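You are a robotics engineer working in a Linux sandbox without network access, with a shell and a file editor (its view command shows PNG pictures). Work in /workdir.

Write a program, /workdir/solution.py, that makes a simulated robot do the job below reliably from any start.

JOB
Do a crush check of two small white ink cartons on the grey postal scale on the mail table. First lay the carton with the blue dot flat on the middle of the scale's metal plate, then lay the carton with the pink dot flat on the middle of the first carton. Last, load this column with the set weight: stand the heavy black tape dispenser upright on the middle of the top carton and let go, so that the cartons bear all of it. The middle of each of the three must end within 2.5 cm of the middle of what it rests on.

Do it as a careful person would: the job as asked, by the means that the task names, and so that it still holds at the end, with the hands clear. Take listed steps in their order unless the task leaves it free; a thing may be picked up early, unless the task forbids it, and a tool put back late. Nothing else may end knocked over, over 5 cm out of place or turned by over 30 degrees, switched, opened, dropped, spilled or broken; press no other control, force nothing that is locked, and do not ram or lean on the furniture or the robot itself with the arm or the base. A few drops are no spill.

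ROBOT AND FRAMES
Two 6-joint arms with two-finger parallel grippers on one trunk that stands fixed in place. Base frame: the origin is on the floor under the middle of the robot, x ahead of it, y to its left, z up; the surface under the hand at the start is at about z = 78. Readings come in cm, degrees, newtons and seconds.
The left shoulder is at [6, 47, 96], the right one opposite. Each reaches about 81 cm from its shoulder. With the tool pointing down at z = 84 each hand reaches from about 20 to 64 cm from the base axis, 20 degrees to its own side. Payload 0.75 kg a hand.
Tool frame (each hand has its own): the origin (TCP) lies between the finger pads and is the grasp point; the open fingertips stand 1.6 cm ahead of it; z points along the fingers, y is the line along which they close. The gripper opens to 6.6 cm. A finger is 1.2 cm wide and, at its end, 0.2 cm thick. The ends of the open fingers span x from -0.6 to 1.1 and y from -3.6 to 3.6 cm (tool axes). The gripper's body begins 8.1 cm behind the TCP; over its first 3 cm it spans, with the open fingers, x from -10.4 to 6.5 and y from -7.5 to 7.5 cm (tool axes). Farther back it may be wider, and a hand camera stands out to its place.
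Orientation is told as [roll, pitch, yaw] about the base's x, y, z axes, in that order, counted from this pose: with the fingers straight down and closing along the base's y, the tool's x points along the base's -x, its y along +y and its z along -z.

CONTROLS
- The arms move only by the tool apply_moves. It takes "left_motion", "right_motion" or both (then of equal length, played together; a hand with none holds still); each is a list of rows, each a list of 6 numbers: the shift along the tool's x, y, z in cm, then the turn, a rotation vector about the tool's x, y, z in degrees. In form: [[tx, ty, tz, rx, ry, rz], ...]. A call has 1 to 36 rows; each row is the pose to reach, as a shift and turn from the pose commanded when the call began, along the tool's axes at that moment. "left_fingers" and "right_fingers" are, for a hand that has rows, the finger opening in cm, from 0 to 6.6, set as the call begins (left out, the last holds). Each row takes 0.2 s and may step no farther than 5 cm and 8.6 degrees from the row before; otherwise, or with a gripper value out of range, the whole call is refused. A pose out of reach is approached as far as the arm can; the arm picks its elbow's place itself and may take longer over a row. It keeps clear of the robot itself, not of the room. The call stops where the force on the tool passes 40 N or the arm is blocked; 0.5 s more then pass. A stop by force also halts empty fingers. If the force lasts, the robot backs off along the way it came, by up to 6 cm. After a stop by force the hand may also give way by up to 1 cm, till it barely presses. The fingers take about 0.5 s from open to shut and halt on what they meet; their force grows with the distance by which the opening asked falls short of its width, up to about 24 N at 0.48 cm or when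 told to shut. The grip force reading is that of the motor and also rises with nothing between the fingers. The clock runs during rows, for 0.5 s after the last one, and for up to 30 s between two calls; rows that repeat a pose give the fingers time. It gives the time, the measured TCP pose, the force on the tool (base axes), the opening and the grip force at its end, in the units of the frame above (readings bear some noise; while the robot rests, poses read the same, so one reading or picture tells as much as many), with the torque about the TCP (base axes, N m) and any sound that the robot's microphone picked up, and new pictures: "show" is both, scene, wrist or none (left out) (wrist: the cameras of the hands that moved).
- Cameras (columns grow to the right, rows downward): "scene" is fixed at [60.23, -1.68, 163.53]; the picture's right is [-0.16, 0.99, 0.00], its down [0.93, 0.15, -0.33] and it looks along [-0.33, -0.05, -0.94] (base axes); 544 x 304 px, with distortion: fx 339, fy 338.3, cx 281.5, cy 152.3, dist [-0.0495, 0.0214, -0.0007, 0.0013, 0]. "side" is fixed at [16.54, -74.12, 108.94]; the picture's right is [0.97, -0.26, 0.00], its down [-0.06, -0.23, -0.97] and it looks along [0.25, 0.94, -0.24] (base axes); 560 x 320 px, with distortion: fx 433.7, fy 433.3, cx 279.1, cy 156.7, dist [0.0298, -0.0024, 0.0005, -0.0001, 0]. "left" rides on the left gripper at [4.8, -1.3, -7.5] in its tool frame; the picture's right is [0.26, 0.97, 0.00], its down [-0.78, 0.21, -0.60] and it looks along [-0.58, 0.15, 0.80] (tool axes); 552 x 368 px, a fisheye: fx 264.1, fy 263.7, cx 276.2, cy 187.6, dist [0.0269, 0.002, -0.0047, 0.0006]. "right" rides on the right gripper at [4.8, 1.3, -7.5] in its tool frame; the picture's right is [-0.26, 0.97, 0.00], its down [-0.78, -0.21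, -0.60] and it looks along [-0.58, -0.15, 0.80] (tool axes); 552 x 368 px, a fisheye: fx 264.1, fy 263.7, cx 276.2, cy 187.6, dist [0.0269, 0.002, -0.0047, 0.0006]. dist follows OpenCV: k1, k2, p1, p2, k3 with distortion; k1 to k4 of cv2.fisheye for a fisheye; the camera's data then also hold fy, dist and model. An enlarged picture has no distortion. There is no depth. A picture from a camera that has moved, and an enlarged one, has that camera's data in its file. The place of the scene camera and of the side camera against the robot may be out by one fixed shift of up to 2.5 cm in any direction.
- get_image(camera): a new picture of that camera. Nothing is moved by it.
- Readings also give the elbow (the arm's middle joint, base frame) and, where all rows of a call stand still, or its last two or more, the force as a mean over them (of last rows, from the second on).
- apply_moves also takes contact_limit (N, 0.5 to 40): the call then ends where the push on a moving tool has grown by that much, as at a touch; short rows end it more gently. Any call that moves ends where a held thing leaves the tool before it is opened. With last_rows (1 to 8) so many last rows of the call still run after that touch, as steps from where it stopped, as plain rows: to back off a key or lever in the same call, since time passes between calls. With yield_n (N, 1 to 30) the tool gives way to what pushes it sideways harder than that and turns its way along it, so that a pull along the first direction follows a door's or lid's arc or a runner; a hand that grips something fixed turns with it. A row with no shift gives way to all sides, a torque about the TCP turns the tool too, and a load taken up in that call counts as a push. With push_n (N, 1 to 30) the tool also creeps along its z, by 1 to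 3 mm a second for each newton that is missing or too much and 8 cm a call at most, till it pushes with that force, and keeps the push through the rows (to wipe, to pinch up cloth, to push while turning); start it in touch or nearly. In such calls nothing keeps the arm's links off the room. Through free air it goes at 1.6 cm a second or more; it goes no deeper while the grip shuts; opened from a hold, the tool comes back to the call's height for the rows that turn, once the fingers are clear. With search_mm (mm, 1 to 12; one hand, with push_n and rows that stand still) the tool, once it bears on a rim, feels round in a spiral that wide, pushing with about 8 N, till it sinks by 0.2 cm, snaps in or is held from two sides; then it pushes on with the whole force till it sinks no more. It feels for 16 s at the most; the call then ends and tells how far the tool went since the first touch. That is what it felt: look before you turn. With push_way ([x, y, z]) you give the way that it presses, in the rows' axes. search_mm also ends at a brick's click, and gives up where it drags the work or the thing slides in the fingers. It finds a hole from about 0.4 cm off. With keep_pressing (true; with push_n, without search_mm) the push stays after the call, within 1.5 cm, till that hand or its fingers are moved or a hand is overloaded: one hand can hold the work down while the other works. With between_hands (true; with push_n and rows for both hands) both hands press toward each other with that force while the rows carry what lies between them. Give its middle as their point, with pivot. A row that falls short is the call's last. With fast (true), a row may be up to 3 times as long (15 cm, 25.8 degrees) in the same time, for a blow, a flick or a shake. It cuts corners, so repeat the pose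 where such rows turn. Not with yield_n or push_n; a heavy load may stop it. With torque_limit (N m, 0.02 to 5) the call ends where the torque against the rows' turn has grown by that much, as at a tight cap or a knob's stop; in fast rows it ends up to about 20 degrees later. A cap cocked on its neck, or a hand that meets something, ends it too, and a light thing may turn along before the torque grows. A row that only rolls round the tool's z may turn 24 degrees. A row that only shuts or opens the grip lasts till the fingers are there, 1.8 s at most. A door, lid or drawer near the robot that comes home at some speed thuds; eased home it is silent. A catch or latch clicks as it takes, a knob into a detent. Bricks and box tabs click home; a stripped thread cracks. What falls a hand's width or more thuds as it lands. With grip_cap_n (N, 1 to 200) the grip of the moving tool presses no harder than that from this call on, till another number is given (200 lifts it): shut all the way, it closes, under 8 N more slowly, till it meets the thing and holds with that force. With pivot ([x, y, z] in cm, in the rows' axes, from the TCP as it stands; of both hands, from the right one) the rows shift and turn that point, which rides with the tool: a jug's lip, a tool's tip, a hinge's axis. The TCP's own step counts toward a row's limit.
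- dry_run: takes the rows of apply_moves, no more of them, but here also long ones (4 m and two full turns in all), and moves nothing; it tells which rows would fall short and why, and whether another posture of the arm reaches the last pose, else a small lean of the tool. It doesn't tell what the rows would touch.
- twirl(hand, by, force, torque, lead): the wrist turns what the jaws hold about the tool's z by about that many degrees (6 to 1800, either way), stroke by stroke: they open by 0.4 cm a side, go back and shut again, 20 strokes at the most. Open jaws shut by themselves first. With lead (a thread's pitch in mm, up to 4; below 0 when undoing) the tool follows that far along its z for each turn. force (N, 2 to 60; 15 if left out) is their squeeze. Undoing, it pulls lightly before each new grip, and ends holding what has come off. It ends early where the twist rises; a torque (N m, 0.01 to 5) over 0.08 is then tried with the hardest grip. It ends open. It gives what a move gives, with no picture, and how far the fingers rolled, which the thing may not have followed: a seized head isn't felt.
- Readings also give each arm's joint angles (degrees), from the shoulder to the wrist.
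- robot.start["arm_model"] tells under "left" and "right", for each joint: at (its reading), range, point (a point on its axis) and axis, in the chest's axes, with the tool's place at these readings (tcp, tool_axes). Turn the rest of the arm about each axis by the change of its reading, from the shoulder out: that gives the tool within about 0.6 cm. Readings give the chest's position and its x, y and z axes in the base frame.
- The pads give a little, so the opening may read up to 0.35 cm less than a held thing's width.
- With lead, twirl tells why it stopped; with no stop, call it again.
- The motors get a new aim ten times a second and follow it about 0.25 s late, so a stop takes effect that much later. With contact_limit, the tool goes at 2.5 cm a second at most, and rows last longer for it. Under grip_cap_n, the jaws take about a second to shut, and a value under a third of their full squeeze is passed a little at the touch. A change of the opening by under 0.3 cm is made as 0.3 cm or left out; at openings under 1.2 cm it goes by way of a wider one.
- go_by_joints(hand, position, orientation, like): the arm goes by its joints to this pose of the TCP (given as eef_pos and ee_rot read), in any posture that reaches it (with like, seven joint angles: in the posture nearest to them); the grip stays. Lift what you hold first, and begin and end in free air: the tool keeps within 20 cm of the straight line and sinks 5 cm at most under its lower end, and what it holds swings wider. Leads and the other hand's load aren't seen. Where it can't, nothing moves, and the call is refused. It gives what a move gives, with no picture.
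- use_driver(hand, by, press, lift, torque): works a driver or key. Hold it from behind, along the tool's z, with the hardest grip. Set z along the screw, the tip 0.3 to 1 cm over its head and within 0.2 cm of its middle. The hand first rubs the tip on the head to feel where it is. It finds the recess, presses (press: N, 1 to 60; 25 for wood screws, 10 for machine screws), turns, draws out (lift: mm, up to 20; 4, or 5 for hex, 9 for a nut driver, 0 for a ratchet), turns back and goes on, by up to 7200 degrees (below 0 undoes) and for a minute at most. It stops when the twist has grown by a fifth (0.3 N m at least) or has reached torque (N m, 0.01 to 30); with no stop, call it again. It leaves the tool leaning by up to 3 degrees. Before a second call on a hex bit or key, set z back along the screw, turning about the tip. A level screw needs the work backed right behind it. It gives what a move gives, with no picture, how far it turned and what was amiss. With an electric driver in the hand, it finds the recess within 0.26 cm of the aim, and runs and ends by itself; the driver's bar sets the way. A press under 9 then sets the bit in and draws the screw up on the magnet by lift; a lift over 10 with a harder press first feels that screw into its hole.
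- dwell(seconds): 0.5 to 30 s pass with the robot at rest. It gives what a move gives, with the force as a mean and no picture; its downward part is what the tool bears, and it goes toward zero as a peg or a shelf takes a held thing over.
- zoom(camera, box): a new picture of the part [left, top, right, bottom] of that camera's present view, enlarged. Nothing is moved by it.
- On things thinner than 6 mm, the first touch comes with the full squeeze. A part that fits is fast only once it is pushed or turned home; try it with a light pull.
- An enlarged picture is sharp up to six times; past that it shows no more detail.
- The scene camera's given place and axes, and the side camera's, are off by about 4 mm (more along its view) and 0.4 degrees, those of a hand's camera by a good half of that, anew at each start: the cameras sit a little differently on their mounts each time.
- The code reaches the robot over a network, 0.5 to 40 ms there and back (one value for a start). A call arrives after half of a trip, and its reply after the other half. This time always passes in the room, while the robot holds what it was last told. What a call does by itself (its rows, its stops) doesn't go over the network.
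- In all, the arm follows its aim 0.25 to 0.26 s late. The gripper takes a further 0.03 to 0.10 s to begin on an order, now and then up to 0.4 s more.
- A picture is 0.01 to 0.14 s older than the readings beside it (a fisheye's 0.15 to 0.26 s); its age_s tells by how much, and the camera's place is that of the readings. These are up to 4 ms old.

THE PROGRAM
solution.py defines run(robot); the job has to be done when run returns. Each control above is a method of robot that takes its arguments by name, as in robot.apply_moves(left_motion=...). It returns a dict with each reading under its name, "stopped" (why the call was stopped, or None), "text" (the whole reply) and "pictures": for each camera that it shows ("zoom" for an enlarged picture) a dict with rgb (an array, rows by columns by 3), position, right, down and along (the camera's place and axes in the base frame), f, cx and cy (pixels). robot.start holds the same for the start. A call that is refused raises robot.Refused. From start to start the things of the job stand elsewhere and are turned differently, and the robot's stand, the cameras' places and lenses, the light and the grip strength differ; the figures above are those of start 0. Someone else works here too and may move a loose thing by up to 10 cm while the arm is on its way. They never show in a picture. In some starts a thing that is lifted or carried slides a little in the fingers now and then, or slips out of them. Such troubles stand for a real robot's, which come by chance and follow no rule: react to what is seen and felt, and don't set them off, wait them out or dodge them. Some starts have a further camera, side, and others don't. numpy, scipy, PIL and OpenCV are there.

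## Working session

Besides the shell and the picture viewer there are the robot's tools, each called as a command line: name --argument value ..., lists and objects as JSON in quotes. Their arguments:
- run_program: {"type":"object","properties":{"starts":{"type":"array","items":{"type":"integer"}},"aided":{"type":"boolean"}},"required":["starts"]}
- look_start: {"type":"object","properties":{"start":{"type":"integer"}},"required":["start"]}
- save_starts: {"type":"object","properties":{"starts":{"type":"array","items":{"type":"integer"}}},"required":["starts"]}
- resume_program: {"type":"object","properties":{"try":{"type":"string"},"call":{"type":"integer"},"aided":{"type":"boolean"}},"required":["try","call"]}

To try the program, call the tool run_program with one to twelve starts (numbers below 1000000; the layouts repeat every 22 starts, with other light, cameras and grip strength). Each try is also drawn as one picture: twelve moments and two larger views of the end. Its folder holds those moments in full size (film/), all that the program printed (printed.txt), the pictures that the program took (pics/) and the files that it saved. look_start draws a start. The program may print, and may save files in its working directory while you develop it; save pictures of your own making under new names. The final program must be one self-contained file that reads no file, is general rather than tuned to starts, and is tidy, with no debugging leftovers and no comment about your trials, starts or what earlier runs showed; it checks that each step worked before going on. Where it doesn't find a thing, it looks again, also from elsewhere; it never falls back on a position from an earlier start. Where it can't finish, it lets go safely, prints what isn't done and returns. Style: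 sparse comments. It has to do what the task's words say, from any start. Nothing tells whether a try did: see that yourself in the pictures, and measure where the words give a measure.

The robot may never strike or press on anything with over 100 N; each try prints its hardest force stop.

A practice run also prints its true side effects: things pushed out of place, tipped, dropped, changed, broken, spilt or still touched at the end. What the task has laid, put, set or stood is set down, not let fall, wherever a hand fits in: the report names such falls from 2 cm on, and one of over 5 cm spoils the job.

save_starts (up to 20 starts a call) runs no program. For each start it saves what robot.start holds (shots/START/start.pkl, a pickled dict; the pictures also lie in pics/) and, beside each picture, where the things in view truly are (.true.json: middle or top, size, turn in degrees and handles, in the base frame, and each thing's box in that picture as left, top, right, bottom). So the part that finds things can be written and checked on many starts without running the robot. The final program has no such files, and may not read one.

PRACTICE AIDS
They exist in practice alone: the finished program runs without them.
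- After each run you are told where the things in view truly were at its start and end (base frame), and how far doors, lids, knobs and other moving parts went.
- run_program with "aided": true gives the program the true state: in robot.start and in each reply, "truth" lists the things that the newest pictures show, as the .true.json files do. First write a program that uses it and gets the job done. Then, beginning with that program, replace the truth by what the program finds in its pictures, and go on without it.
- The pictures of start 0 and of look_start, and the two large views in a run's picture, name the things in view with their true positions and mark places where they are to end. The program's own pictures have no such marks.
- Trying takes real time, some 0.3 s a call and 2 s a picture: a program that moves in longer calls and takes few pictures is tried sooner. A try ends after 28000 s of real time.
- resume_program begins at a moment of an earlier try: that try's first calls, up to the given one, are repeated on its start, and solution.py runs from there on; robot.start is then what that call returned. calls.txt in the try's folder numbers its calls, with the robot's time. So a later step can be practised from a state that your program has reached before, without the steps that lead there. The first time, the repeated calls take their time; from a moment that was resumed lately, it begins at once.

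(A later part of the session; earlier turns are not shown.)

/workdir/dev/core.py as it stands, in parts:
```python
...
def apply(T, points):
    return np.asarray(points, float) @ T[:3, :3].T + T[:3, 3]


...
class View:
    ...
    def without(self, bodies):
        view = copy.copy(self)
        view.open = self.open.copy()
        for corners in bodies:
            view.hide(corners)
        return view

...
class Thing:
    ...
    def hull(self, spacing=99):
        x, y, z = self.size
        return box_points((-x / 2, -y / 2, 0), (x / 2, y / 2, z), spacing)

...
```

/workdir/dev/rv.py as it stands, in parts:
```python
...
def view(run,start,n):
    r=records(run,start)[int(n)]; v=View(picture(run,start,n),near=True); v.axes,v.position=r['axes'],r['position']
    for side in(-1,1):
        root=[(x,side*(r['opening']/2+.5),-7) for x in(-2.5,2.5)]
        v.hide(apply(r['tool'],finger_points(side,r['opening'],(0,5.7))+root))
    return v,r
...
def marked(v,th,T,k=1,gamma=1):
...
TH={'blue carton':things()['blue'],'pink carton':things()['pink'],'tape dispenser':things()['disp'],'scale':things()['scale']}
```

```bash
cd /workdir; cat src/c_things.py src/d_find.py
```

```text
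# ---------------------------------------------------------------- the things

ANY = (0.0, 0.0, 0.0)
DARKER = (-1 / 3, -1 / 3, -1 / 3)
LIGHTER = (1 / 3, 1 / 3, 1 / 3)
YELLOWER = (0.5, 0.5, -1.0)


class Edges:
    """Points on edges of a thing; `inner` is the colour that the inner side has more of."""

    def __init__(self, name, points, tangents, outward, inner, weight=1.0):
        self.name, self.points, self.tangents, self.outward = name, points, tangents, outward
        self.inner, self.weight = inner, weight

    def only(self, keep):
        return Edges(self.name, self.points[keep], self.tangents[keep], self.outward[keep], self.inner, self.weight)


def painted(name, corners, spacing, inner, weight=1.0):
    """The border of a patch on a top face, given anticlockwise."""
    points, tangents = along(corners, spacing)
    return Edges(name, points, tangents, np.cross(tangents, UP), inner, weight)


class Thing:
    """A known shape. `pose` is where it was last seen; `lost` tells that it has to be looked for.

    A thing to be carried has `holds` (the tool's pose on it, with a cost), the height `lip`
    that the fingertips pass, the arm's `droop` under it and the reach that the arm should have to `spare`.
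    """
    sure, certain = 0.55, 0.85
    reaches = (0.9, 0.7, 0.5, 0.35, 0.25, 0.15, 0.15)

    def __init__(self, name):
        self.name, self.pose, self.lost, self.fell = name, None, True, False

    def tint(self, view, T):
        """From 0 to 1: whether the picture has the thing's colours at this pose."""
        return 1.0

    def clear(self, points, eye):
        """Whether the lines of sight through the points miss the thing."""
        steps = np.sinh(np.linspace(-3, 3, 31))
        return self.distance(points[:, None] + unit(points - eye)[:, None] * steps[:, None]).min(1) > 0

    def outline(self, name, lines, radius, eye, inner, weight=1.0, knobs=()):
        """The parts of rounded edges and corners (knobs) that stand against the background."""
        points, tangents = (np.vstack(part) for part in zip(*(along(line, 0.5) for line in lines)))
        across = np.abs((unit(points - eye) * tangents).sum(1)) < 0.85
        points, side = points[across], unit(np.cross(tangents, points - eye))[across]
        points, outward = np.vstack([points, points]), np.vstack([side, -side])
        for knob in knobs:
            a = np.arange(12)[:, None] * np.pi / 6
            u = unit(np.cross(knob - eye, (0.3, 0.9, 0.1)))
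            outward = np.vstack([outward, u * np.cos(a) + np.cross(unit(knob - eye), u) * np.sin(a)])
            points = np.vstack([points, np.tile(knob, (12, 1))])
        points = points + radius * outward
        edges = Edges(name, points, np.cross(outward, unit(points - eye)), outward, inner, weight)
        return edges.only(self.clear(points + 0.08 * outward, eye))

    def hull(self, spacing=99):
        x, y, z = self.size
        return box_points((-x / 2, -y / 2, 0), (x / 2, y / 2, z), spacing)

    def top(self):
        return self.pose @ pose((0, 0, self.size[2]))

    def under(self, point):
        return (abs(apply(inv(self.pose), point)[:2]) < np.array(self.size[:2]) / 2).all()


class Dot:
    """The coloured dot of a carton by itself."""
    reaches = (1.0, 0.6, 0.3)

    def __init__(self, colour):
        a = np.linspace(0, 2 * np.pi, 49)
        self.colour = np.float32(colour)
        inner = 0.7 * np.maximum(self.colour, 0) - (0, 1, 0)
        self.circle = painted("mark", np.c_[1.8 * np.cos(a), 1.8 * np.sin(a), np.full(49, 2.4)], 1, inner)

    def edges(self, eye):
        return [self.circle]

    def tint(self, view, T):
        inside, outside = (view.sample(apply(T, self.circle.points * (k, k, 1))) for k in (0.65, 1.35))
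        return np.clip(np.log((inside + 20) / (outside + 20)) @ self.colour / 0.03, 0, 1)


class Carton(Thing):
    size = (9.0, 6.0, 2.4)
    mark_height = 2.4
    lip, look_height, droop, spare = 2.4, 3.0, 0.0, 2.5
    holds = [(fingers_at(x, 0, z, heading, pitch), 0.25 * abs(x) + (z - 0.6) + ((pitch - 18) / 20) ** 2)
             for x, z, heading, pitch in product((0, -1, -2, 1, 2), (0.6, 1.0), (0, 180), (10, 20, 28, 35))]

    def __init__(self, name, colour):
        super().__init__(name)
        self.dot = Dot(colour)
        self.tint = self.dot.tint

    def distance(self, points):
        return box_distance(points, (-4.5, -3, 0), (4.5, 3, 2.4))

    def edges(self, eye):
        foot = [rectangle(-4.5, 4.5, -3, 3, 0)]
        return [self.dot.circle,
                painted("rim", rectangle(-4.5, 4.5, -3, 3, 2.4), 0.35, ANY),
                self.outline("foot", foot, 0, eye, ANY, 0.2)]

    def likeness(self, plan):
        """How much each place of a plan view looks like the thing, and how it would be turned."""
        light = np.log(plan.rgb + 20)
        disc = plan.mean(light, lambda x, y: np.hypot(x, y) < 1.45)
        ring = [plan.mean(light, lambda x, y: (abs(np.hypot(x, y) - 2.45) < 0.3) & (np.cos(np.arctan2(y, x) - a) > 0.8))
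                for a in np.arange(6) * np.pi / 3]
        darker = np.sort((ring - disc)[..., 1], 0)
        tinted = np.sort((disc - ring) @ self.dot.colour, 0)
        even = darker[1] - 0.5 * (darker[-2] - darker[1])
        return np.sqrt(np.clip(even, 0, 0.5) * np.clip(tinted[1], 0, 0.5)), np.zeros_like(even)

    def guesses(self, view, mark, slack):
        """Poses to try, given the likely pose of the thing's mark."""
        dot = fit(view, self.dot, mark, mark, (3, 3, slack[2], 0.1, 0.1, 0.1))
        first = 0 if self.pose is None else yaw_of(self.pose)
        return [flat(*dot.pose[:3, 3], first + turn) for turn in range(0, 180, 20) if dot.mark > 0.4]


class Dispenser(Thing):
    size = (15.0, 5.8, 7.2)
    sure, certain = 0.4, 0.75
    mark_height = 6.5
    lip, look_height, droop, spare = 4.3, 5.5, 1.2, 7.5
    # From the cutter's end, a leaning hand has the cutter right in front of its camera.
    holds = [(fingers_at(x, 0, z, heading, pitch), 1.2 * abs(x - 0.4) + 0.8 * (z - 0.7) + (0.15 if heading else 0.03) * abs(pitch - 12))
             for x, z, heading, pitch in product((0.4, -0.4, 1.2), (0.7, 1.3, 2.0), (0, 180), (4, 12, 20, 28, 35))]
    half, rounding = 2.88, 0.5
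    wall = np.array([(-7.0, 0.5), (-7.0, 2.26), (-6.5, 3.07), (-5.2, 3.86), (-4.0, 4.56), (-3.2, 4.71),
                     (-2.4, 4.41), (-1.4, 3.96), (-0.3, 3.43), (1.0, 3.08), (2.3, 2.92), (3.7, 2.82),
                     (5.0, 3.3), (5.75, 4.3), (6.15, 5.25), (7.0, 5.25), (7.0, 0.5)])
    roll = (-2.75, 3.89, 3.33)
    tape_end = (6.6, 5.8)
    tape_half = 0.99

    def distance(self, points):
        x, y, z = np.moveaxis(points, -1, 0)
        top = self.wall[1:-1]
        slope = np.interp(x, (top[1:, 0] + top[:-1, 0]) / 2, np.diff(top[:, 1]) / np.diff(top[:, 0]))
        above = (z - np.interp(x, *top.T)) / np.hypot(1, slope)
        r = self.rounding
        d = np.stack([abs(x) - self.wall[-1, 0], abs(y) - self.half + r, np.maximum(above, self.wall[0, 1] - z)], -1)
        body = np.linalg.norm(np.maximum(d, 0), axis=-1) + np.minimum(d.max(-1), 0) - r
        from_hub = np.hypot(x - self.roll[0], z - self.roll[1])
        roll = np.maximum(from_hub - self.roll[2], abs(y) - self.tape_half)
        hub = np.maximum(from_hub - 1.5, abs(y) - 2.3)
        return np.minimum(body, np.minimum(roll, hub))

    def tape(self, y, eye):
        """Those points along the tape, from the cutter back over the roll, that face the eye; and their tangents."""
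        (cx, cz, r), (ex, ez) = self.roll, self.tape_end
        a = np.linspace(np.arctan2(ez - cz, ex - cx) + np.arccos(r / np.hypot(ex - cx, ez - cz)), 3.0, 14)
        path = np.vstack([[ex, ez], np.c_[cx + r * np.cos(a), cz + r * np.sin(a)]])
        spacing = np.clip(0.03 * (np.hypot(eye[0] - cx, eye[2] - cz) - r), 0.08, 0.35)
        points, tangents = along(np.insert(path, 1, y, axis=1), spacing)
        facing = (np.cross(tangents, (0, 1, 0)) * unit(points - eye)).sum(1) > 0.2
        return points[facing], tangents[facing]

    def edges(self, eye):
        side = self.half - self.rounding
        loop = np.vstack([self.wall, self.wall[:1]])
        lines = [np.insert(loop, 1, y, axis=1) for y in (-side, side)]
        lines += [[(x, -side, z), (x, side, z)] for x, z in self.wall[[0, -1]]]
        knobs = [np.array([x, y, z]) for x, z in self.wall[[0, 1, 2, -3, -2, -1]] for y in (-side, side)]
        edges = [self.outline("rim", lines, self.rounding, eye, DARKER, 0.7, knobs)]
        (cx, cz, r), (ex, ez), h = self.roll, self.tape_end, self.tape_half
        for s in (-1, 1):
            points, tangents = self.tape(s * h, eye)
            sight = unit(points - eye)
            beside = points[:, [0, 2]] + sight[:, [0, 2]] * (0.3 / np.maximum(abs(sight[:, 1:2]), 0.1))
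            on_roll = (s * sight[:, 1] < 0.02) & (np.hypot(*(beside - (cx, cz)).T) < r + 0.7)
            edges.append(Edges("mark", points, tangents, np.tile((0.0, s, 0.0), (len(points), 1)), YELLOWER).only(~on_roll))
        across = np.linspace(-0.8 * h, 0.8 * h, 6)[:, None] * (0, 1, 0)
        toward, spread = np.arctan2(eye[2] - cz, eye[0] - cx), np.arccos(min(1.0, r / np.hypot(eye[0] - cx, eye[2] - cz)))
        back, front = (np.array([np.cos(a), 0.0, np.sin(a)]) for a in (toward + spread, toward - spread))
        ends = [((cx, 0, cz) + r * back, back)] if back[0] < -0.3 else []
        ends += [((cx, 0, cz) + r * front, front)] if front[0] < 0.15 else [((ex, 0, ez), (1.0, 0.0, 0.0))]
        return edges + [Edges("end", point + across, np.tile((0.0, 1.0, 0.0), (6, 1)), np.tile(outward, (6, 1)), YELLOWER)
                        for point, outward in ends]

    def tint(self, view, T):
        tape = view.sample(apply(T, self.tape(0, apply(inv(T), view.position))[0]))
        wall = view.sample(apply(T, np.vstack([np.insert(self.wall[1:-3], 1, y, axis=1) for y in (-2.4, 2.4)])))
        return np.clip((tape - wall) @ YELLOWER / (tape.mean() + 60) / 0.1, 0, 1) * (wall.mean() < tape.mean())

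    def likeness(self, plan):
        yellow = plan.rgb @ np.float32(YELLOWER)
        grey = plan.rgb.mean(-1)

        def score(yaw):
            def part(image, x0, x1, y0, y1):
                return plan.mean(image, lambda x, y: (x > x0) & (x < x1) & (y > y0) & (y < y1), yaw)
            strip = np.minimum(part(yellow, -5, 0, -0.7, 0.7), part(yellow, 0, 5, -0.7, 0.7))
            light = part(grey, -5, 5, -0.7, 0.7)
            flanks = [(-5, 5, -2.3, -1.3), (-5, 5, 1.3, 2.3)]
            beside = np.maximum(*(part(yellow, *f) for f in flanks))
            dark = np.minimum(*(part(grey, *f) for f in flanks))
            return (strip - beside) / (light + 60) * np.clip(3 * (1 - dark / (light + 1)), 0, 1)

        return plan.best_turn(score, np.arange(0, 180, 9))

    def guesses(self, view, mark, slack):
        return [mark @ flat(0, 0, 0, half) @ pose((s, 0, 0)) for s in (0.5, -0.9, 1.9, -2.3) for half in (0, 180)]


class Scale(Thing):
    """Its origin lies under the middle of the plate, with the panel toward -x."""
    size = (18.0, 20.0, 4.4)
    sure, certain = 0.65, 0.75
    reaches = (2.2, 1.8, 1.5, 1.2) + Thing.reaches
    mark_height = 3.1
    display = (-13.45, -10.95, -3.2, 3.2)

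    def distance(self, points):
        body = box_distance(points, (-14.3, -9.3, 0.7), (8.3, 9.3, 2.3)) - 0.7
        buttons = box_distance(points, (-13.7, -9, 2), (-10.7, 9, 4))
        return np.min([body, buttons, box_distance(points, (-9, -10, 3.9), (9, 10, 4.4))], 0)

    def edges(self, eye):
        lines = [rectangle(-14.3, 8.3, -9.3, 9.3, z) for z in (0.7, 2.3)]
        return [painted("mark", rectangle(*self.display, self.mark_height), 0.4, LIGHTER),
                painted("rim", rectangle(-9, 9, -10, 10, 4.4), 0.8, ANY),
                self.outline("foot", lines, 0.7, eye, DARKER, 0.3)]

    def likeness(self, plan):
        grey = np.log(plan.rgb.mean(-1) + 15)

        def score(yaw):
            def part(x0, x1, y0, y1):
                return plan.mean(grey, lambda x, y: (x > x0) & (x < x1) & (y > y0) & (y < y1), yaw)
            lit = np.minimum(part(-1, 1, -2.9, 0), part(-1, 1, 0, 2.9))
            panel = np.max([part(-2.3, -1.5, -3, 3), part(1.5, 2.3, -3, 3),
                            part(-1.2, 1.2, -4.5, -3.5), part(-1.2, 1.2, 3.5, 4.5)], 0)
            return lit - panel

        return plan.best_turn(score, np.arange(0, 180, 9))

    def guesses(self, view, mark, slack):
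        return [mark @ flat(0, 0, 0, half + turn) @ pose((12.2, 0, 0)) for turn in (0, -6, 6, -12, 12) for half in (0, 180)]


# ---------------------------------------------------------------- finding things

class Plan:
    """A view resampled on a level plane, as seen from straight above."""
    cell = 0.25

    def __init__(self, view, z, area):
        self.xs, self.ys = np.arange(area[0], area[1], self.cell), np.arange(area[2], area[3], self.cell)
        x, y = np.meshgrid(self.xs, self.ys, indexing="ij")
        pixels = view.project(np.stack([x, y, np.full_like(x, z)], -1))
        self.rgb, self.seen = view.colours(pixels), view.shows(pixels)

    def mean(self, image, inside, yaw=0.0):
        x, y = np.mgrid[-24:25, -24:25] * self.cell
        c, s = np.cos(np.radians(yaw)), np.sin(np.radians(yaw))
        kernel = inside(c * x + s * y, c * y - s * x).astype(np.float32)
        return cv2.filter2D(image, -1, kernel / kernel.sum())

    @staticmethod
    def best_turn(score, yaws):
        scores = np.array([score(yaw) for yaw in yaws])
        return scores.max(0), yaws[scores.argmax(0)]

    def peaks(self, score, count, least):
        score = np.where(self.seen, score, -1).astype(np.float32)
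        for _ in range(count):
            i, j = np.unravel_index(score.argmax(), score.shape)
            if score[i, j] < least:
                return
            yield i, j
            cv2.circle(score, (int(j), int(i)), int(4 / self.cell), -1, -1)


class Trace:
    """The edges of a thing at a pose, with the picture's contrast across them."""

    def __init__(self, view, thing, T, reach):
        groups = thing.edges(apply(inv(T), view.position))

        def joined(value):
            return np.concatenate([value(g) for g in groups])

        points = joined(lambda g: g.points)
        pixels = view.project(apply(T, points))
        ahead = view.project(apply(T, points + 0.05 * joined(lambda g: g.tangents))) - pixels
        out = view.project(apply(T, points + 0.05 * joined(lambda g: g.outward))) - pixels
        ahead = unit(ahead)
        normals = ahead[:, ::-1] * (1, -1)
        normals *= np.sign((normals * out).sum(1))[:, None]
        # Edges that are nearer than the thing's origin are searched in wider steps.
        nearness = np.linalg.norm(T[:3, 3] - view.position) / np.linalg.norm(apply(T, points) - view.position, axis=1)
        normals *= np.maximum(1, nearness / 1.2)[:, None] ** 1.5
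        keep = view.shows(pixels)
        self.all_names = joined(lambda g: np.full(len(g.points), g.name))
        self.names, self.points, self.pixels, self.normals = (a[keep] for a in (self.all_names, points, pixels, normals))
        self.weights = joined(lambda g: np.full(len(g.points), g.weight))[keep]
        if not keep.any():
            return
        inner = joined(lambda g: np.tile(g.inner, (len(g.points), 1)))[keep]
        self.offsets = np.arange(-np.ceil(reach) - 1, np.ceil(reach) + 1.1, 0.5)
        across = self.pixels[:, None] + self.normals[:, None] * self.offsets[:, None]
        colours = np.mean([view.colours(across + k * ahead[keep][:, None]) for k in (-2, -1, 0, 1, 2)], 0)
        step = colours[:, :-4] - colours[:, 4:]
        self.offsets = self.offsets[2:-2]
        signed = (step * inner[:, None]).sum(-1)
        contrast = np.where(inner.any(1)[:, None], signed, np.linalg.norm(step, axis=-1) / 1.7)
        self.contrast = contrast / (colours.mean((1, 2))[:, None] + 60) * view.shows(across[:, 2:-2])

    def nearest(self, reach):
        """Offset and contrast of the most likely edge across each point."""
        c = self.contrast
        peak = (c[:, 1:-1] >= c[:, :-2]) & (c[:, 1:-1] >= c[:, 2:])
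        merit = np.sqrt(np.maximum(c[:, 1:-1], 0)) * peak * np.exp(-0.7 * (self.offsets[1:-1] / reach) ** 2)
        rows, k = np.arange(len(c)), merit.argmax(1) + 1
        a, b, d = c[rows, k - 1], c[rows, k], c[rows, k + 1]
        fine = np.clip(0.25 * (d - a) / (2 * b - a - d + 1e-9), -0.5, 0.5)
        return self.offsets[k] + fine, b * (merit.max(1) > 0)


class Sighting:
    """A fitted pose, with the share of the thing's edges that the picture bears out."""

    def __init__(self, view, thing, T):
        self.pose = T
        close = max(1.0, 0.07 * view.pixels_per_cm(T[:3, 3]))
        trace = Trace(view, thing, T, 3 * close)
        self.quality = self.mark = self.rim = self.tint = self.shown = 0.0
        if len(trace.points) < 20:
            return
        offsets, contrast = trace.nearest(3 * close)
        good = (abs(offsets) < close) * np.clip(contrast / 0.02, 0, 1)
        self.mark, self.rim = (good[trace.names == n].sum() / max(12, (trace.names == n).sum()) for n in ("mark", "rim"))
        self.shown = len(trace.points) / len(trace.all_names)
        self.tint = thing.tint(view, T)
        self.quality = self.mark * self.rim * self.tint


def fit(view, thing, start, prior, slack):
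    """Pull the pose onto the picture's edges. `slack` is how far each of its six values may leave the prior."""
    T = start
    for reach in thing.reaches:
        reach = max(2.0, reach * view.pixels_per_cm(T[:3, 3]))
        trace = Trace(view, thing, T, reach)
        if len(trace.points) < 20:
            break
        offsets, contrast = trace.nearest(reach)
        trust = trace.weights * np.clip(contrast / 0.05, 0, 1)
        moved = [view.project(apply(nudged(T, 0.01 * e), trace.points)) - trace.pixels for e in np.eye(6)]
        J = np.stack([(m * trace.normals).sum(1) / 0.01 for m in moved], 1) / np.square(trace.normals).sum(1)[:, None]
        hold = 1 / np.square(slack)
        step = np.zeros(6)
        for width in (0.6, 0.4, 0.3, 0.25):
            w = trust / (1 + ((offsets - J @ step) / (width * reach)) ** 2) ** 2 / max(1.0, reach / 3) ** 2
            step = np.linalg.solve((J.T * w) @ J + np.diag(hold), (J.T * w) @ offsets + hold * difference(prior, T))
        T = nudged(T, step)
    return Sighting(view, thing, T)


def best_fit(view, thing, guesses, slack, least_shown=0.0, z=None):
    """The best of the fits from several guesses, or None. With z, the thing is expected level at that height."""
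    best = None
    for guess in guesses:
        seen = fit(view, thing, guess, guess if z is None else levelled(guess, z), slack)
        if seen.shown > least_shown and (best is None or seen.quality > best.quality + 0.03):
            best = seen
            if best.quality > thing.certain:
                break
    return best


def near(T):
    return [pose(shift) @ T for shift in np.vstack([np.zeros(3), 0.5 * np.eye(3), -0.5 * np.eye(3)])]


def search(view, thing, area, z, slack):
    """The best sighting of a thing that stands at height z within area (x0, x1, y0, y1), or None."""
    plan = Plan(view, z + thing.mark_height, area)
    score, yaws = thing.likeness(plan)
    guesses = (guess for i, j in plan.peaks(score, 3, max(0.012, 0.3 * (score * plan.seen).max()))
               for guess in thing.guesses(view, flat(plan.xs[i], plan.ys[j], z, yaws[i, j]), slack))
    seen = best_fit(view, thing, guesses, slack, 0.45, z)
    if seen and 0.3 < seen.quality < thing.certain:
        return best_fit(view, thing, near(seen.pose), slack, 0.45, z)
    return seen
```

```bash
cd /workdir; cat dev/wrap.py dev/rv.py dev/ex.sh dev/ed.py; ls runs | tail -12; cat dev/exp3.py | head -60
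```

```text
"""dev wrapper: logs what the core does, next to the truth where there is any"""
import sys,time,pickle,traceback,builtins
import numpy as np, core
from core import *
from util import tpose
np.set_printoptions(precision=2,suppress=True,linewidth=200)
TN={'blue carton':'cyan ink box','pink carton':'magenta ink box','tape dispenser':'tape dispenser','scale':'postal scale pan'}
LOG=[None]; ST={'n':0,'truth':{}, 'depth':0,'t':0}
def log(*a): print(*a,file=LOG[0],flush=True)
def ps(T): return 'None' if T is None else f"({T[0,3]:.1f},{T[1,3]:.1f},{T[2,3]:.1f} y{yaw_of(T):.0f} t{tilt_of(T):.1f})"
def tr(name):
    t=ST['truth'].get(TN.get(name))
    if not t: return ''
    T=tpose(t); return f" TRUE({T[0,3]:.1f},{T[1,3]:.1f},{T[2,3]:.1f} y{yaw_of(T):.0f} t{t.get('tilt',0)})@{t['_n']}"
def hook(owner,name,after=None,before=None):
    f=getattr(owner,name)
    def g(*a,**k):
        if before: before(*a,**k)
        r=f(*a,**k)
        if after: after(r,*a,**k)
        return r
    setattr(owner,name,g)
def called(r,link,name,**k):
    ST['n']+=1; ST['t']=link.now['time']
    for t in r.get('truth',[]) or []: t['_n']=ST['n']; ST['truth'][t['name']]=t
    side='left' if 'left_motion' in k or k.get('hand')=='left' or k.get('camera')=='left' else 'right'
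    if name in('zoom','get_image'): log(f"  #{ST['n']} {name} {k}"); return
    n=link.now
    log(f"  #{ST['n']} {n['time']:.1f}s {side[0]} {len(k.get(side+'_motion',[]))}r {np.array(n[side+'_eef_pos'])} F{np.array(n[side+'_ft_force'])} o{n[side+'_opening']:.2f} d{REACH-[a for a in JOB[0].arms if a.side==side][0].spare(tool_pose(n[side+'_eef_pos'],n[side+'_ee_rot'])):.0f}",r['stopped'] or '', *[l for l in r['text'].split('\n') if 'sound' in l.lower() or 'hear' in l.lower() or 'as far' in l])
def searching(*a,**k): ST['depth']+=1
def searched(r,view,thing,area,z,*a,**k):
    ST['depth']-=1
    log(f"    search {thing.name} z{z:.1f}:",'None' if r is None else f"{ps(r.pose)} m{r.mark:.2f} r{r.rim:.2f} s{r.shown:.2f}",tr(thing.name))
def fitted(r,view,thing,*a,**k):
    if ST['depth']==0 and getattr(thing,'name','') in TN: log(f"    fit {thing.name}: {ps(r.pose)} m{r.mark:.2f} r{r.rim:.2f} s{r.shown:.2f}",tr(thing.name))
def bestfitted(r,view,thing,*a,**k):
    ST['depth']-=1
    if ST['depth']==0: log(f"    best {thing.name}:",'None' if r is None else f"{ps(r.pose)} m{r.mark:.2f} r{r.rim:.2f} t{r.tint:.1f} s{r.shown:.2f}",tr(thing.name))
def planned(m,job,*a):
    T=m.grip; tip=apply(T,TIP)
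    log(f"plan {m.kind} {m.thing.name} {m.arm.side} x{tip[0]:.1f} z{tip[2]:.1f} p{np.degrees(np.arccos(-T[2,2])):.0f} h{yaw_of(T@TOOL_DOWN):.0f} c{m.cost:.1f} from {ps(m.thing.pose)} to {ps(m.goal)}")
VIEWS=[]
def looked(v,arm,*a):
    VIEWS.append(dict(n=ST['n'],side=arm.side,tool=arm.tool,axes=v.axes,position=v.position,opening=arm.read('opening'),load=arm.load and arm.load.name,held=arm.held,truth=dict(ST['truth']),poses={t.name:t.pose for t in JOB[0].room.things}))
JOB=[None]
def install():
    hook(Link,'call',called); hook(core,'search',searched,searching); hook(core,'fit',fitted); hook(core,'best_fit',bestfitted,searching); hook(Job,'plan',planned); hook(Arm,'look',looked)
    hook(Job,'__init__',lambda r,job,*a: JOB.__setitem__(0,job))
    hook(Arm,'straighten',lambda r,arm,*a: log('    error',arm.side,arm.error[3:],'->',ps(r),'mount',arm.mount[:3,3],f'{arm.mount_quality:.2f}'))
    hook(Job,'measure_load',lambda r,arm,*a: log('    load',r,'moved',(arm.held-ST['held'])[:3,3],turn_of(arm.held@inv(ST['held']))),lambda arm,*a: ST.__setitem__('held',arm.held)); Job.measure_load=staticmethod(Job.measure_load)
    hook(Arm,'touch_down',lambda r,arm,target,*a: log('    touch',r,f'{arm.tool[2,3]-target[2,3]:.2f}','miss',arm.miss(target),'lag',arm.lag.round(1).tolist()))
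    hook(Arm,'fingers',None,lambda arm,o,**k: log('  fingers',o))
    for n in ('survey','find_plate','approach','line_up','take','set_down','pull','recover','check_support','put_aside','lower_and_let_go','finish'):
        hook(Job,n,None,lambda *a,n=n,**k: log(n.upper()))
    core.print=lambda *a: (log('PRINT',*a),builtins.print(*a))
def run(robot):
    LOG[0]=open('log.txt','w'); ST.update(n=0,truth={},depth=0); VIEWS.clear()
    if not getattr(core,'_hooked',0): install(); core._hooked=1
    for t in robot.start.get('truth',[]) or []: t['_n']=0; ST['truth'][t['name']]=t
    t0=time.time()
    try: core.run(robot)
    except Exception: traceback.print_exc(limit=-3); log(traceback.format_exc())
    pickle.dump(VIEWS,open('views.pkl','wb'))
    log(f"real {time.time()-t0:.0f}s"); LOG[0].close()
"""rebuild the views of a run: rv.view(run,start,call) -> View, record"""
from util import *
import re,os
def folder(run,start): return f'/workdir/runs/{int(run):03d}_start{start}'
def picture(run,start,n):
    F=folder(run,start); calls=[int(l.split()[0]) for l in open(F+'/calls.txt') if re.search('zoom|get_image',l)]
    files=sorted((f for f in glob.glob(F+'/pics/*.png') if not f.split('/')[-1].startswith('000')),key=lambda f:int(f.split('/')[-1].split('_')[0]))
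    f=dict(zip(calls,files))[int(n)]
    d=json.load(open(f[:-4]+'.json')); d['rgb']=cv2.imread(f)[:,:,::-1]
    return d
def records(run,start): return {r['n']:r for r in pickle.load(open(folder(run,start)+'/views.pkl','rb'))}
def view(run,start,n):
    r=records(run,start)[int(n)]; v=View(picture(run,start,n),near=True); v.axes,v.position=r['axes'],r['position']
    for side in(-1,1):
        root=[(x,side*(r['opening']/2+.5),-7) for x in(-2.5,2.5)]
        v.hide(apply(r['tool'],finger_points(side,r['opening'],(0,5.7))+root))
    return v,r
def bgr(v,k=1): return cv2.resize(np.clip(v.rgb[:,:,::-1],0,255).astype(np.uint8),None,fx=k,fy=k,interpolation=cv2.INTER_CUBIC)
def marked(v,th,T,k=1,gamma=1):
    im=bgr(v,k)
    if gamma!=1: im=(255*(im/255.)**gamma).astype(np.uint8)
    close=max(1.0,.07*v.pixels_per_cm(T[:3,3])); tr=Trace(v,th,T,3*close)
    if len(tr.points)<1: return im
    o,c=tr.nearest(3*close); good=(abs(o)<close)&(c>.01)
    for p,n,g in zip(tr.pixels,tr.names,good):
        cv2.circle(im,(int(((p[0]+.5)*k-.5)*16),int(((p[1]+.5)*k-.5)*16)),30 if g else 24,(0,255,0) if g else (0,0,255),-1,cv2.LINE_AA,4)
    return im
TH={'blue carton':things()['blue'],'pink carton':things()['pink'],'tape dispenser':things()['disp'],'scale':things()['scale']}
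#!/bin/sh
# ex.sh RUN START pattern nth before after
f=/workdir/runs/$(printf %03d $1)_start$2/log.txt
n=$(grep -n "$3" $f | sed -n "$4p" | cut -d: -f1); a=$((n-$5)); [ $a -lt 1 ] && a=1
sed -n "$a,$((n+$6))p" $f | sed -E 's/ +/ /g; s/\[ /[/g; s/ \]/]/g; s/\(the readings.*//; s/; the commanded.*//; s/tape dispenser/disp/g; s/ carton//g; s/ mount.*//; s/ lag \[.*//; s/stopped in row/STOP/; s/: the force on.*/ F/; s/\{.camera.: //; s/, .box.*//' | cut -c1-140
C,B,D,A,P,J=('/workdir/src/'+n for n in('c_things.py','b_view.py','d_find.py','e_arm.py','f_plan.py','g_job.py'))
def sub(f,a,b,n=1):
    s=open(f).read(); assert s.count(a)>=1,(f,a); open(f,'w').write(s.replace(a,b) if n==0 else s.replace(a,b,n))
def between(f,a,b,new):
    s=open(f).read(); i=s.index(a); j=s.index(b,i) if b else len(s); open(f,'w').write(s[:i]+new+s[j:])
012_start0
013_start1
013_start2
014_start0
014_start1
015_start1
016_start1
017_start2
018_start2
019_start10
019_start2
019_start4
from util import *
def run(robot):
    now=dict(robot.start)
    def tool(): return tool_pose(now['right_eef_pos'],now['right_ee_rot'])
    def go(shift,n,**k):
        R=tool()[:3,:3]; v=R.T@np.array(shift,float)
        if 'push_n' in k: k['push_way']=list(R.T@[0,0,-1.])
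        r=robot.apply_moves(right_motion=[list(v*j/n)+[0,0,0] for j in range(1,n+1)],show='wrist',**k); now.update(r)
        t=[t for t in r.get('truth',[]) if t['name']=='magenta ink box']
        print(f"t{now['time']:.1f} {now['right_eef_pos']} F{now['right_ft_force']}",r['stopped'],t and (t[0]['centre'],t[0]['yaw'],t[0]['tilt']))
        return r
    go((0,0,0),4,push_n=9)
    for k in range(3): go((-2,-.85,0),8,push_n=9)
    for k in range(2): go((-2,-.85,0),3,push_n=9)
```

```bash
cd /workdir/dev; cat util.py | head -40; cat > /tmp/v1.py <<'E'
import sys; sys.path.insert(0,'/workdir/dev')
from rv import *
from cam import tile
ims=[]
for run,start,calls in((19,4,(148,150,152)),(19,10,(127,129,131))):
    for c in calls:
        v,r=view(run,start,c)
        w=v.without([apply(r['tool']@r['held'],TH['tape dispenser'].hull())])
        im=marked(v,TH['pink carton'],r['poses']['pink carton'])
        im[w.open==0]=(im[w.open==0]*.7+np.array([60,0,0])).astype(np.uint8)
        ims.append(im)
cv2.imwrite('/tmp/a.png',np.vstack([np.hstack(ims[:3]),np.hstack(ims[3:])]))
E
python3 /tmp/v1.py
```

```text
import json,glob,pickle,numpy as np,cv2,sys
from core import *
from cam import tile
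np.set_printoptions(precision=2,suppress=True,linewidth=200)
NAMES={'blue':'cyan ink box','pink':'magenta ink box','disp':'tape dispenser','scale':'postal scale pan'}
def things(): return {'blue':Carton('blue',(-1.,0,1.)),'pink':Carton('pink',(1.,-1.,0.)),'disp':Dispenser('disp'),'scale':Scale('scale')}
def tpose(t):
    n=t['name']
    if 'ink' in n: return flat(*t['centre'][:2],t['centre'][2]-1.2,t['yaw']-90)
    if 'disp' in n: return flat(*t['centre'][:2],t['centre'][2]-3.6,t['yaw']+180)
    return flat(*t['top'][:2],78,t['yaw']+90)
def truth(s):
    T={}
    for f in glob.glob(f'/workdir/shots/{s%22}/pics/*.true.json')+glob.glob(f'/workdir/shots/{s%22+22}/pics/*.true.json'):
        for t in json.load(open(f))['things']: T[t['name']]=t
    return {k:tpose(T[n]) for k,n in NAMES.items()}
def draw(im,view,thing,T,k=1):
    tr=Trace(view,thing,T,3)
    for p,n in zip(tr.pixels,tr.names):
        cv2.circle(im,(int(((p[0]+.5)*k-.5)*16),int(((p[1]+.5)*k-.5)*16)),14,{'mark':(0,0,255),'rim':(0,200,0)}.get(n,(255,0,255)),-1,cv2.LINE_AA,4)
    return im
def img(pic,k=1): return cv2.resize(np.ascontiguousarray(pic['rgb'][:,:,::-1]),None,fx=k,fy=k,interpolation=cv2.INTER_CUBIC)
def err(T,G,sym=False):
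    d=difference(T,G)
    if sym and abs(d[5])+abs(d[4])+abs(d[3])>90: d=difference(T@flat(0,0,0,180),G)
    return d
class Group(Thing):
    def __init__(s,parts,O): s.parts=[(t,inv(O)@T) for t,T in parts]
    def edges(s,eye):
        out=[]
        for t,T in s.parts:
            for g in t.edges(apply(inv(T),eye)):
                out.append(Edges(g.name,apply(T,g.points),g.tangents@T[:3,:3].T,g.outward@T[:3,:3].T,g.inner,g.weight))
        return out
def fingers(view,tool,opening=6.6):
    for s in(-1,1):
        o=opening/2
        pts=[(x,s*(o+y),z) for x0,x1,y0,y1,z in [(-0.6,0.9,0,0.3,1.6),(-2.9,3.0,0.4,2.7,-4.0),(-2.5,2.5,0.5,2.7,-7)] for x in(x0,x1) for y in (y0,y1)]
        view.hide(apply(tool,pts))
def toolpose(st,h): return pose(st[h+'_eef_pos'],Rotation.from_euler('xyz',st[h+'_ee_rot'],degrees=True).as_rotvec(degrees=True))@TOOL_DOWN
```

View /tmp/a.png

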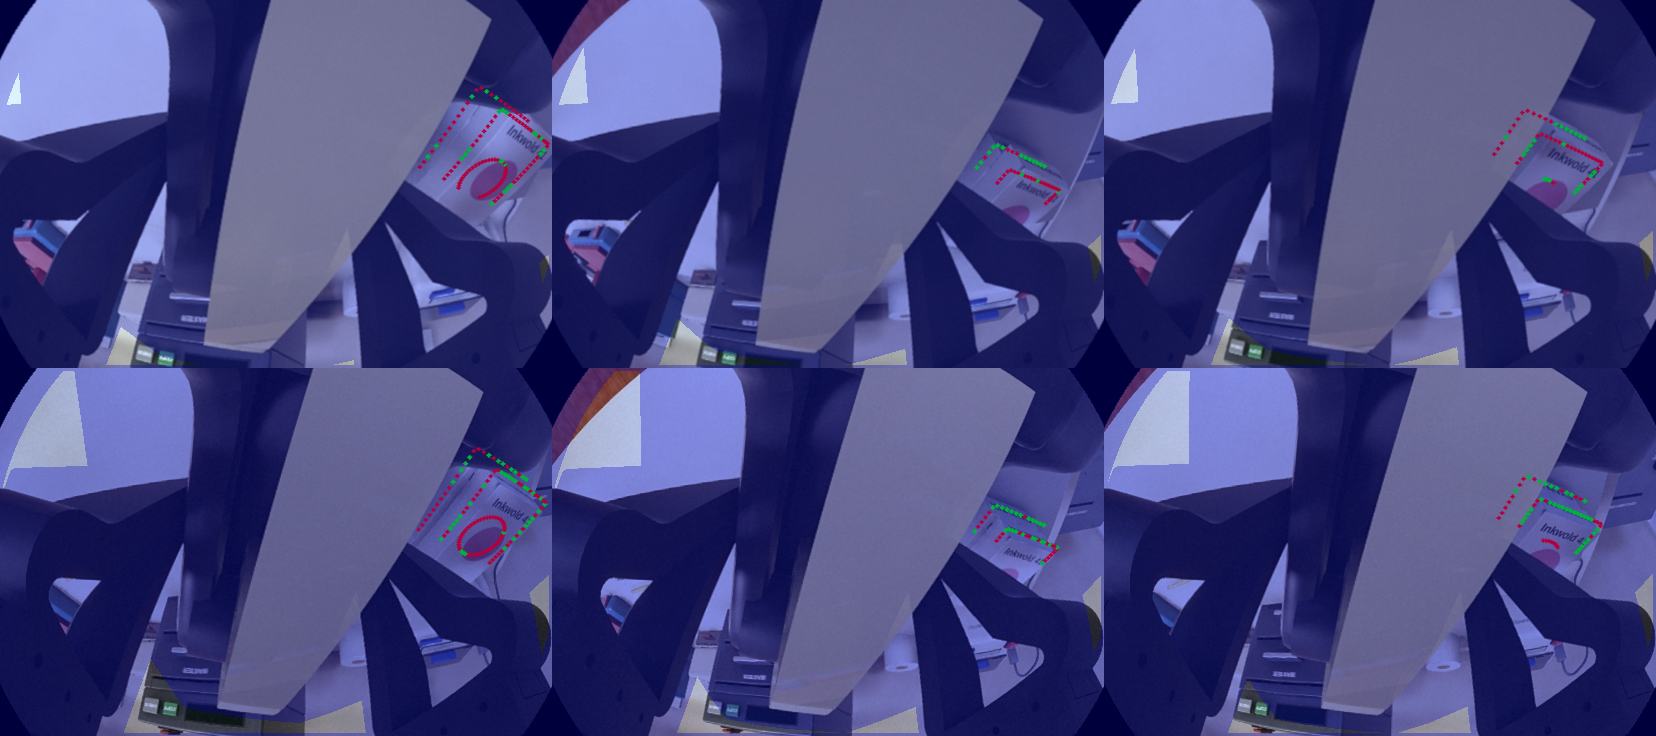

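```bash
cd /workdir; ls runs/019_start2; sed -n '1,3p' runs/019_start2/calls.txt | cut -c1-400; sh dev/ex.sh 19 2 "stopped in row" 1 14 22; grep -m1 "stopped in row" runs/019_start2/log.txt
```

```text
calls.txt
film
film.png
log.txt
pics
printed.txt
solution.py
views.pkl
1 0.8 s go_by_joints
2 4.2 s apply_moves
3 4.9 s go_by_joints
 #157 zoom 'left'
 best disp: (39.2,-7.4,77.8 y-45 t0.5) m1.00 r0.80 t1.0 s0.95 TRUE(38.6,-7.9,78.0 y-48 t0)@157
 error left [-0.08 -3.03 -0.62] -> (39.2,-7.4,77.8 y-45 t0.0)
 #158 267.6s l 4r [39.04 -7.07 83.99] F[-2.2 5.6 4.7] o6.60 d54 
 #159 269.1s l 5r [39.09 -7.31 82.73] F[1.5 -0.6 6.1] o6.60 d54 
 #160 270.7s l 5r [39.02 -7.21 81.14] F[-2.1 2.4 5.2] o6.60 d53 
 #161 272.0s l 4r [39.01 -7.29 80.] F[0.1 0.9 5.9] o6.60 d53 
 #162 zoom 'left'
 best disp: (39.3,-7.2,77.8 y-43 t0.4) m1.00 r0.74 t1.0 s0.68 TRUE(38.6,-7.9,78.0 y-48 t0)@162
 error left [-0.24 -2.69 -2.87] -> (39.3,-7.2,77.8 y-45 t0.0)
 fingers 0
 #163 274.1s l 5r [39.05 -7.27 79.87] F[-6.7 10.7 5.3] o5.76 d53 
 #164 275.7s l 5r [38.87 -6.9 79.86] F[3.2 -5.3 -12.] o5.76 d53 
 #165 277.2s l 5r [38.84 -6.77 79.94] F[4.5 -6.9 -17.5] o5.76 d54 
 #166 278.8s l 5r [38.84 -6.91 80.1] F[0.1 1.1 -2.1] o5.76 d53 STOP 5 (left hand) F
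PRINT the left arm stopped: STOP 5 (left hand) F
RECOVER
 #167 280.7s l 6r [38.69 -6.6 80.1] F[-1.8 3.4 -1.1] o5.76 d54 STOP 6 (left hand) F
PRINT the left arm stopped: STOP 6 (left hand) F
RECOVER
 #168 282.5s l 6r [38.54 -6.39 80.3] F[-3.3 5.9 -1.4] o5.76 d54 STOP 6 (left hand) F
PRINT the left arm stopped: STOP 6 (left hand) F
RECOVER
 #169 284.4s l 6r [38.39 -6.14 80.56] F[-0.8 1.9 -0.4] o5.76 d54 STOP 6 (left hand) F
PRINT the left arm stopped: STOP 6 (left hand) F
RECOVER
 #170 286.7s l 6r [38.21 -5.85 80.81] F[-2.7 4.1 -2.2] o5.76 d54 STOP 6 (left hand) F
PRINT the left arm stopped: STOP 6 (left hand) F
RECOVER
 #171 288.5s l 6r [38.08 -5.62 81.21] F[11.9 -21. -27.3] o5.76 d55 
 #172 289.1s l 0r [38.05 -5.61 81.26] F[-2.2 4.3 -2.9] o5.76 d55 stopped (left hand) F
SET_DOWN
CHECK_SUPPORT
 #173 290.6s l 18r [37.67 -4.93 81.57] F[1.3 -2.6 0.1] o5.76 d55 STOP 5 (left hand) F
PRINT the left arm stopped: STOP 5 (left hand) F
RECOVER
 #174 292.7s l 6r [37.47 -4.59 81.61] F[-4.2 6.7 -1.2] o5.76 d55 STOP 6 (left hand) F
  #166 278.8s l 5r [38.84 -6.91 80.1 ] F[ 0.1  1.1 -2.1] o5.76 d53 stopped in row 5 (left hand): the force on the tool passed its limit at 40 N (the readings are from after the stop); the commanded pose is now the measured one
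```

```bash
cd /workdir; sh dev/ex.sh 19 10 "FIND_PLATE" 1 0 8; echo; sh dev/ex.sh 19 10 "SET_DOWN" 1 2 30
```

```text
FIND_PLATE
 #8 22.6s l 17r [38.03 18.76 95.78] F[2.2 -1.1 6.5] o6.59 d47 
 #9 get_image 'left'}
 search scale z78.0: (50.8,19.0,77.3 y1 t3.0) m0.86 r0.98 s0.83 TRUE(51.0,17.0,78.0 y0 t0)@9
 error left [-2.64 -1.47 -0.86] -> (51.3,17.9,77.7 y-0 t0.0)
APPROACH
plan stack blue left x0.0 z0.6 p28 h0 c0.3 from (39.4,-2.9,78.0 y0 t0.0) to (51.3,17.9,82.1 y-33 t0.0)
 #10 26.5s l 15r [33.25 -2.74 87.58] F[1.3 -3.3 5.2] o6.59 d56 
 #11 get_image 'left'}

 best blue: (40.4,-3.0,80.2 y-0 t0.4) m1.00 r0.98 t1.0 s0.84 TRUE(39.6,-3.8,80.0 y0 t0)@21
 load True moved [-0.1 0.13 -0.01] [-0.07 -0.16 -0.17]
SET_DOWN
 #22 43.7s l 19r [50.98 18.21 87.1] F[14.6 -11.8 -3.5] o5.81 d45 
 #23 get_image 'left'}
 best blue: (51.5,17.9,84.9 y-33 t0.8) m1.00 r1.00 t1.0 s0.85 TRUE(51.1,17.7,85.5 y-31 t3)@23
 load True moved [-0.05 0. 0.07] [0.32 -0.24 0.65]
 fit scale: (51.3,18.6,78.2 y-2 t3.2) m0.00 r0.91 s0.12 TRUE(51.0,17.0,78.0 y0 t0)@23
 error left [-1.73 -2.67 -0.9] -> (51.8,18.6,78.2 y-0 t0.0)
 #24 45.8s l 7r [51.16 19.06 86.27] F[-1.4 -0.3 4.4] o5.81 d47 
 #25 47.0s l 3r [51.16 19.06 85.72] F[-8.9 6.7 3.] o5.81 d47 
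 #26 48.1s l 3r [51.28 18.91 85.36] F[-12.1 8.3 2.6] o5.81 d47 
 #27 49.2s l 3r [51.42 18.95 85.16] F[-1.4 0.9 2.9] o5.81 d47 
 #28 50.4s l 3r [51.31 18.89 84.79] F[1.4 -3. 4.9] o5.81 d47 
 #29 51.5s l 3r [51.34 19.01 84.25] F[1.5 -0.7 5.3] o5.81 d47 
 #30 52.7s l 3r [51.42 18.84 83.97] F[2.3 -2.2 6.6] o5.81 d47 
 #31 53.9s l 3r [51.35 18.83 83.85] F[-5.3 4.1 6.9] o5.81 d46 
 #32 55.0s l 3r [51.41 18.79 83.68] F[-10.2 6.7 13.4] o5.81 d46 
 touch True -1.09 miss [0.34 -0.05 1.05]
 #33 55.9s l 1r [51.49 18.75 83.77] F[4.1 -2.8 2.7] o5.81 d47 
 fingers 6.6
 #34 58.5s l 5r [51.52 18.69 83.79] F[4.5 -4.1 1.5] o6.59 d47 
 #35 60.8s l 9r [51.43 18.86 85.93] F[-1.5 -0.3 -8.7] o6.59 d47 
 #36 62.7s l 7r [46.55 21.98 93.11] F[15.2 -8.4 -1.2] o6.59 d43 
 #37 get_image 'left'}
 search blue z82.6: (51.9,18.7,81.8 y-31 t0.4) m1.00 r1.00 s1.00 TRUE(51.8,18.3,82.3 y-31 t0)@37
 error left [-1.58 -3.01 -1.72] -> (51.9,18.7,81.9 y-32 t0.0)
 fit scale: (51.1,17.4,77.4 y-1 t0.4) m0.00 r0.98 s0.29 TRUE(51.0,17.0,78.0 y0 t0)@37
 fit pink: (54.4,3.2,78.3 y-1 t0.0) m0.00 r0.94 s0.23 TRUE(53.6,2.3,78.0 y0 t0)@37
APPROACH
plan pull pink left x5.5 z2.4 p45 h-22 c3.8 from (54.3,3.3,78.3 y-0 t0.0) to (48.6,0.0,78.3 y-0 t0.0)
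 #38 66.0s l 11r [50.21 7.18 90.38] F[2.9 -2.7 4.8] o6.59 d49 
 #39 get_image 'left'}
```

```bash
cd /workdir; cat > /tmp/f.py <<'E'
import re,glob,numpy as np
for f in sorted(glob.glob('runs/01[4-9]_*/log.txt')):
    load=None; rows=[]
    for l in open(f):
        if l.startswith('plan'): name=l.split()[2]
        m=re.match(r'\s+#(\d+) [\d.]+s ([lr]) (\d+)r \[(.*?)\] F\[(.*?)\] o([\d.]+)(?: d(\d+))?(.*)',l)
        if not m: continue
        p=np.array(m[4].split(),float);F=np.array(m[5].split(),float);o=float(m[6])
        if 5.2<o<6.3 and name=='tape':
            s=np.array([6,47 if m[2]=='l' else -47]);u=(p[:2]-s)/np.linalg.norm(p[:2]-s)
            rows.append((m[1],m[2],m[7],round(F[:2]@u),round(F[2]),'STOP' if 'stopped' in m[8] else '',np.linalg.norm(F)))
    big=[r for r in rows if r[6]>24 or r[5]]
    print(f[5:-8],len(rows),' '.join(f"#{r[0]}{r[1]}{r[2] or ''}:{r[3]},{r[4]}{r[5]}" for r in big[:22]))
E
python3 /tmp/f.py; python3 - <<'E'
import pickle,numpy as np
np.set_printoptions(precision=2,suppress=True)
s=pickle.load(open('/workdir/shots/0/start.pkl','rb'))
m=s['arm_model']['left']
for k in m: print(k,np.array(m[k]).round(2).tolist())
print([k for k in s])
E
```

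```text
019_start10 191 #97r53:22,-15 #128l51:23,-7 #133l59:-30,-12 #136l56:-26,-3 #164l55:29,-7 #171l57:-28,-10 #203l54:26,-8 #205l49:24,-7 #210l57:-27,-10 #242l54:29,-7 #244l49:24,-7 #249l57:-28,-10 #255l55:-27,3 #283l49:24,-7 #288l57:-23,-8 #322l54:29,-7 #324l49:23,-8 #329l56:-27,-10 #360l54:28,-6 #362l49:23,-8 #367l56:-28,-10 #398l56:-7,-3STOP
019_start2 58 #143r158:-24,-4 #166l53:-1,-2STOP #167l54:-4,-1STOP #168l54:-7,-1STOP #169l54:-2,0STOP #170l54:-5,-2STOP #171l55:24,-27 #172l55:-5,-3STOP #173l55:3,0STOP #174l55:-8,-1STOP #175l55:-5,-2STOP #176l55:-6,0STOP #177l55:24,-26 #178l55:-6,-1STOP #179l56:5,-1STOP #180l56:26,-25 #181l56:-6,-1STOP #182l56:-6,-4STOP #183l56:2,0STOP #184l56:26,-25 #186l56:-4,-2STOP #187l56:-2,-1STOP
019_start4 162 #97r53:24,-17 #98r53:-2,-2STOP #104r52:-25,6 #106r52:-32,20 #144l53:25,-14 #145l53:26,-11 #147l52:23,-9 #208l53:-22,-9 #238l48:23,-13 #294l50:24,-7 #301l54:-23,-10 #344l50:24,-6 #351l53:-22,-9 #388l51:-19,22 #409l50:24,-7 #416l53:-23,-10 #460l51:22,-13 #462l49:24,-8 #498l51:24,-12 #500l49:24,-8 #507l53:-23,-9 #513l51:-24,4
at [62.06, 29.8, 0.0, 43.79, 0.04, 107.23, 61.99]
range [[-175.0, 175.0], [-104.0, 70.0], [0.0, 0.0], [2.0, 178.0], [-175.0, 175.0], [-105.0, 126.0], [-175.0, 175.0]]
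point [[6.0, 47.0, -4.81], [6.0, 47.0, 0.0], [6.0, 47.0, 0.0], [15.41, 29.26, 23.07], [24.4, 12.31, 28.72], [28.89, 3.84, 31.54], [28.81, 3.97, 21.07]]
axis [[0.0, 0.0, -1.0], [0.88, 0.47, 0.0], [0.0, 0.0, 0.0], [0.88, 0.47, 0.0], [-0.45, 0.85, -0.28], [0.88, 0.47, -0.0], [0.01, -0.01, 1.0]]Traceback (most recent call last):
  File "<stdin>", line 5, in <module>
numpy._core._exceptions._UFuncOutputCastingError: Cannot cast ufunc 'multiply' output from dtype('float64') to dtype('bool') with casting rule 'same_kind'
```

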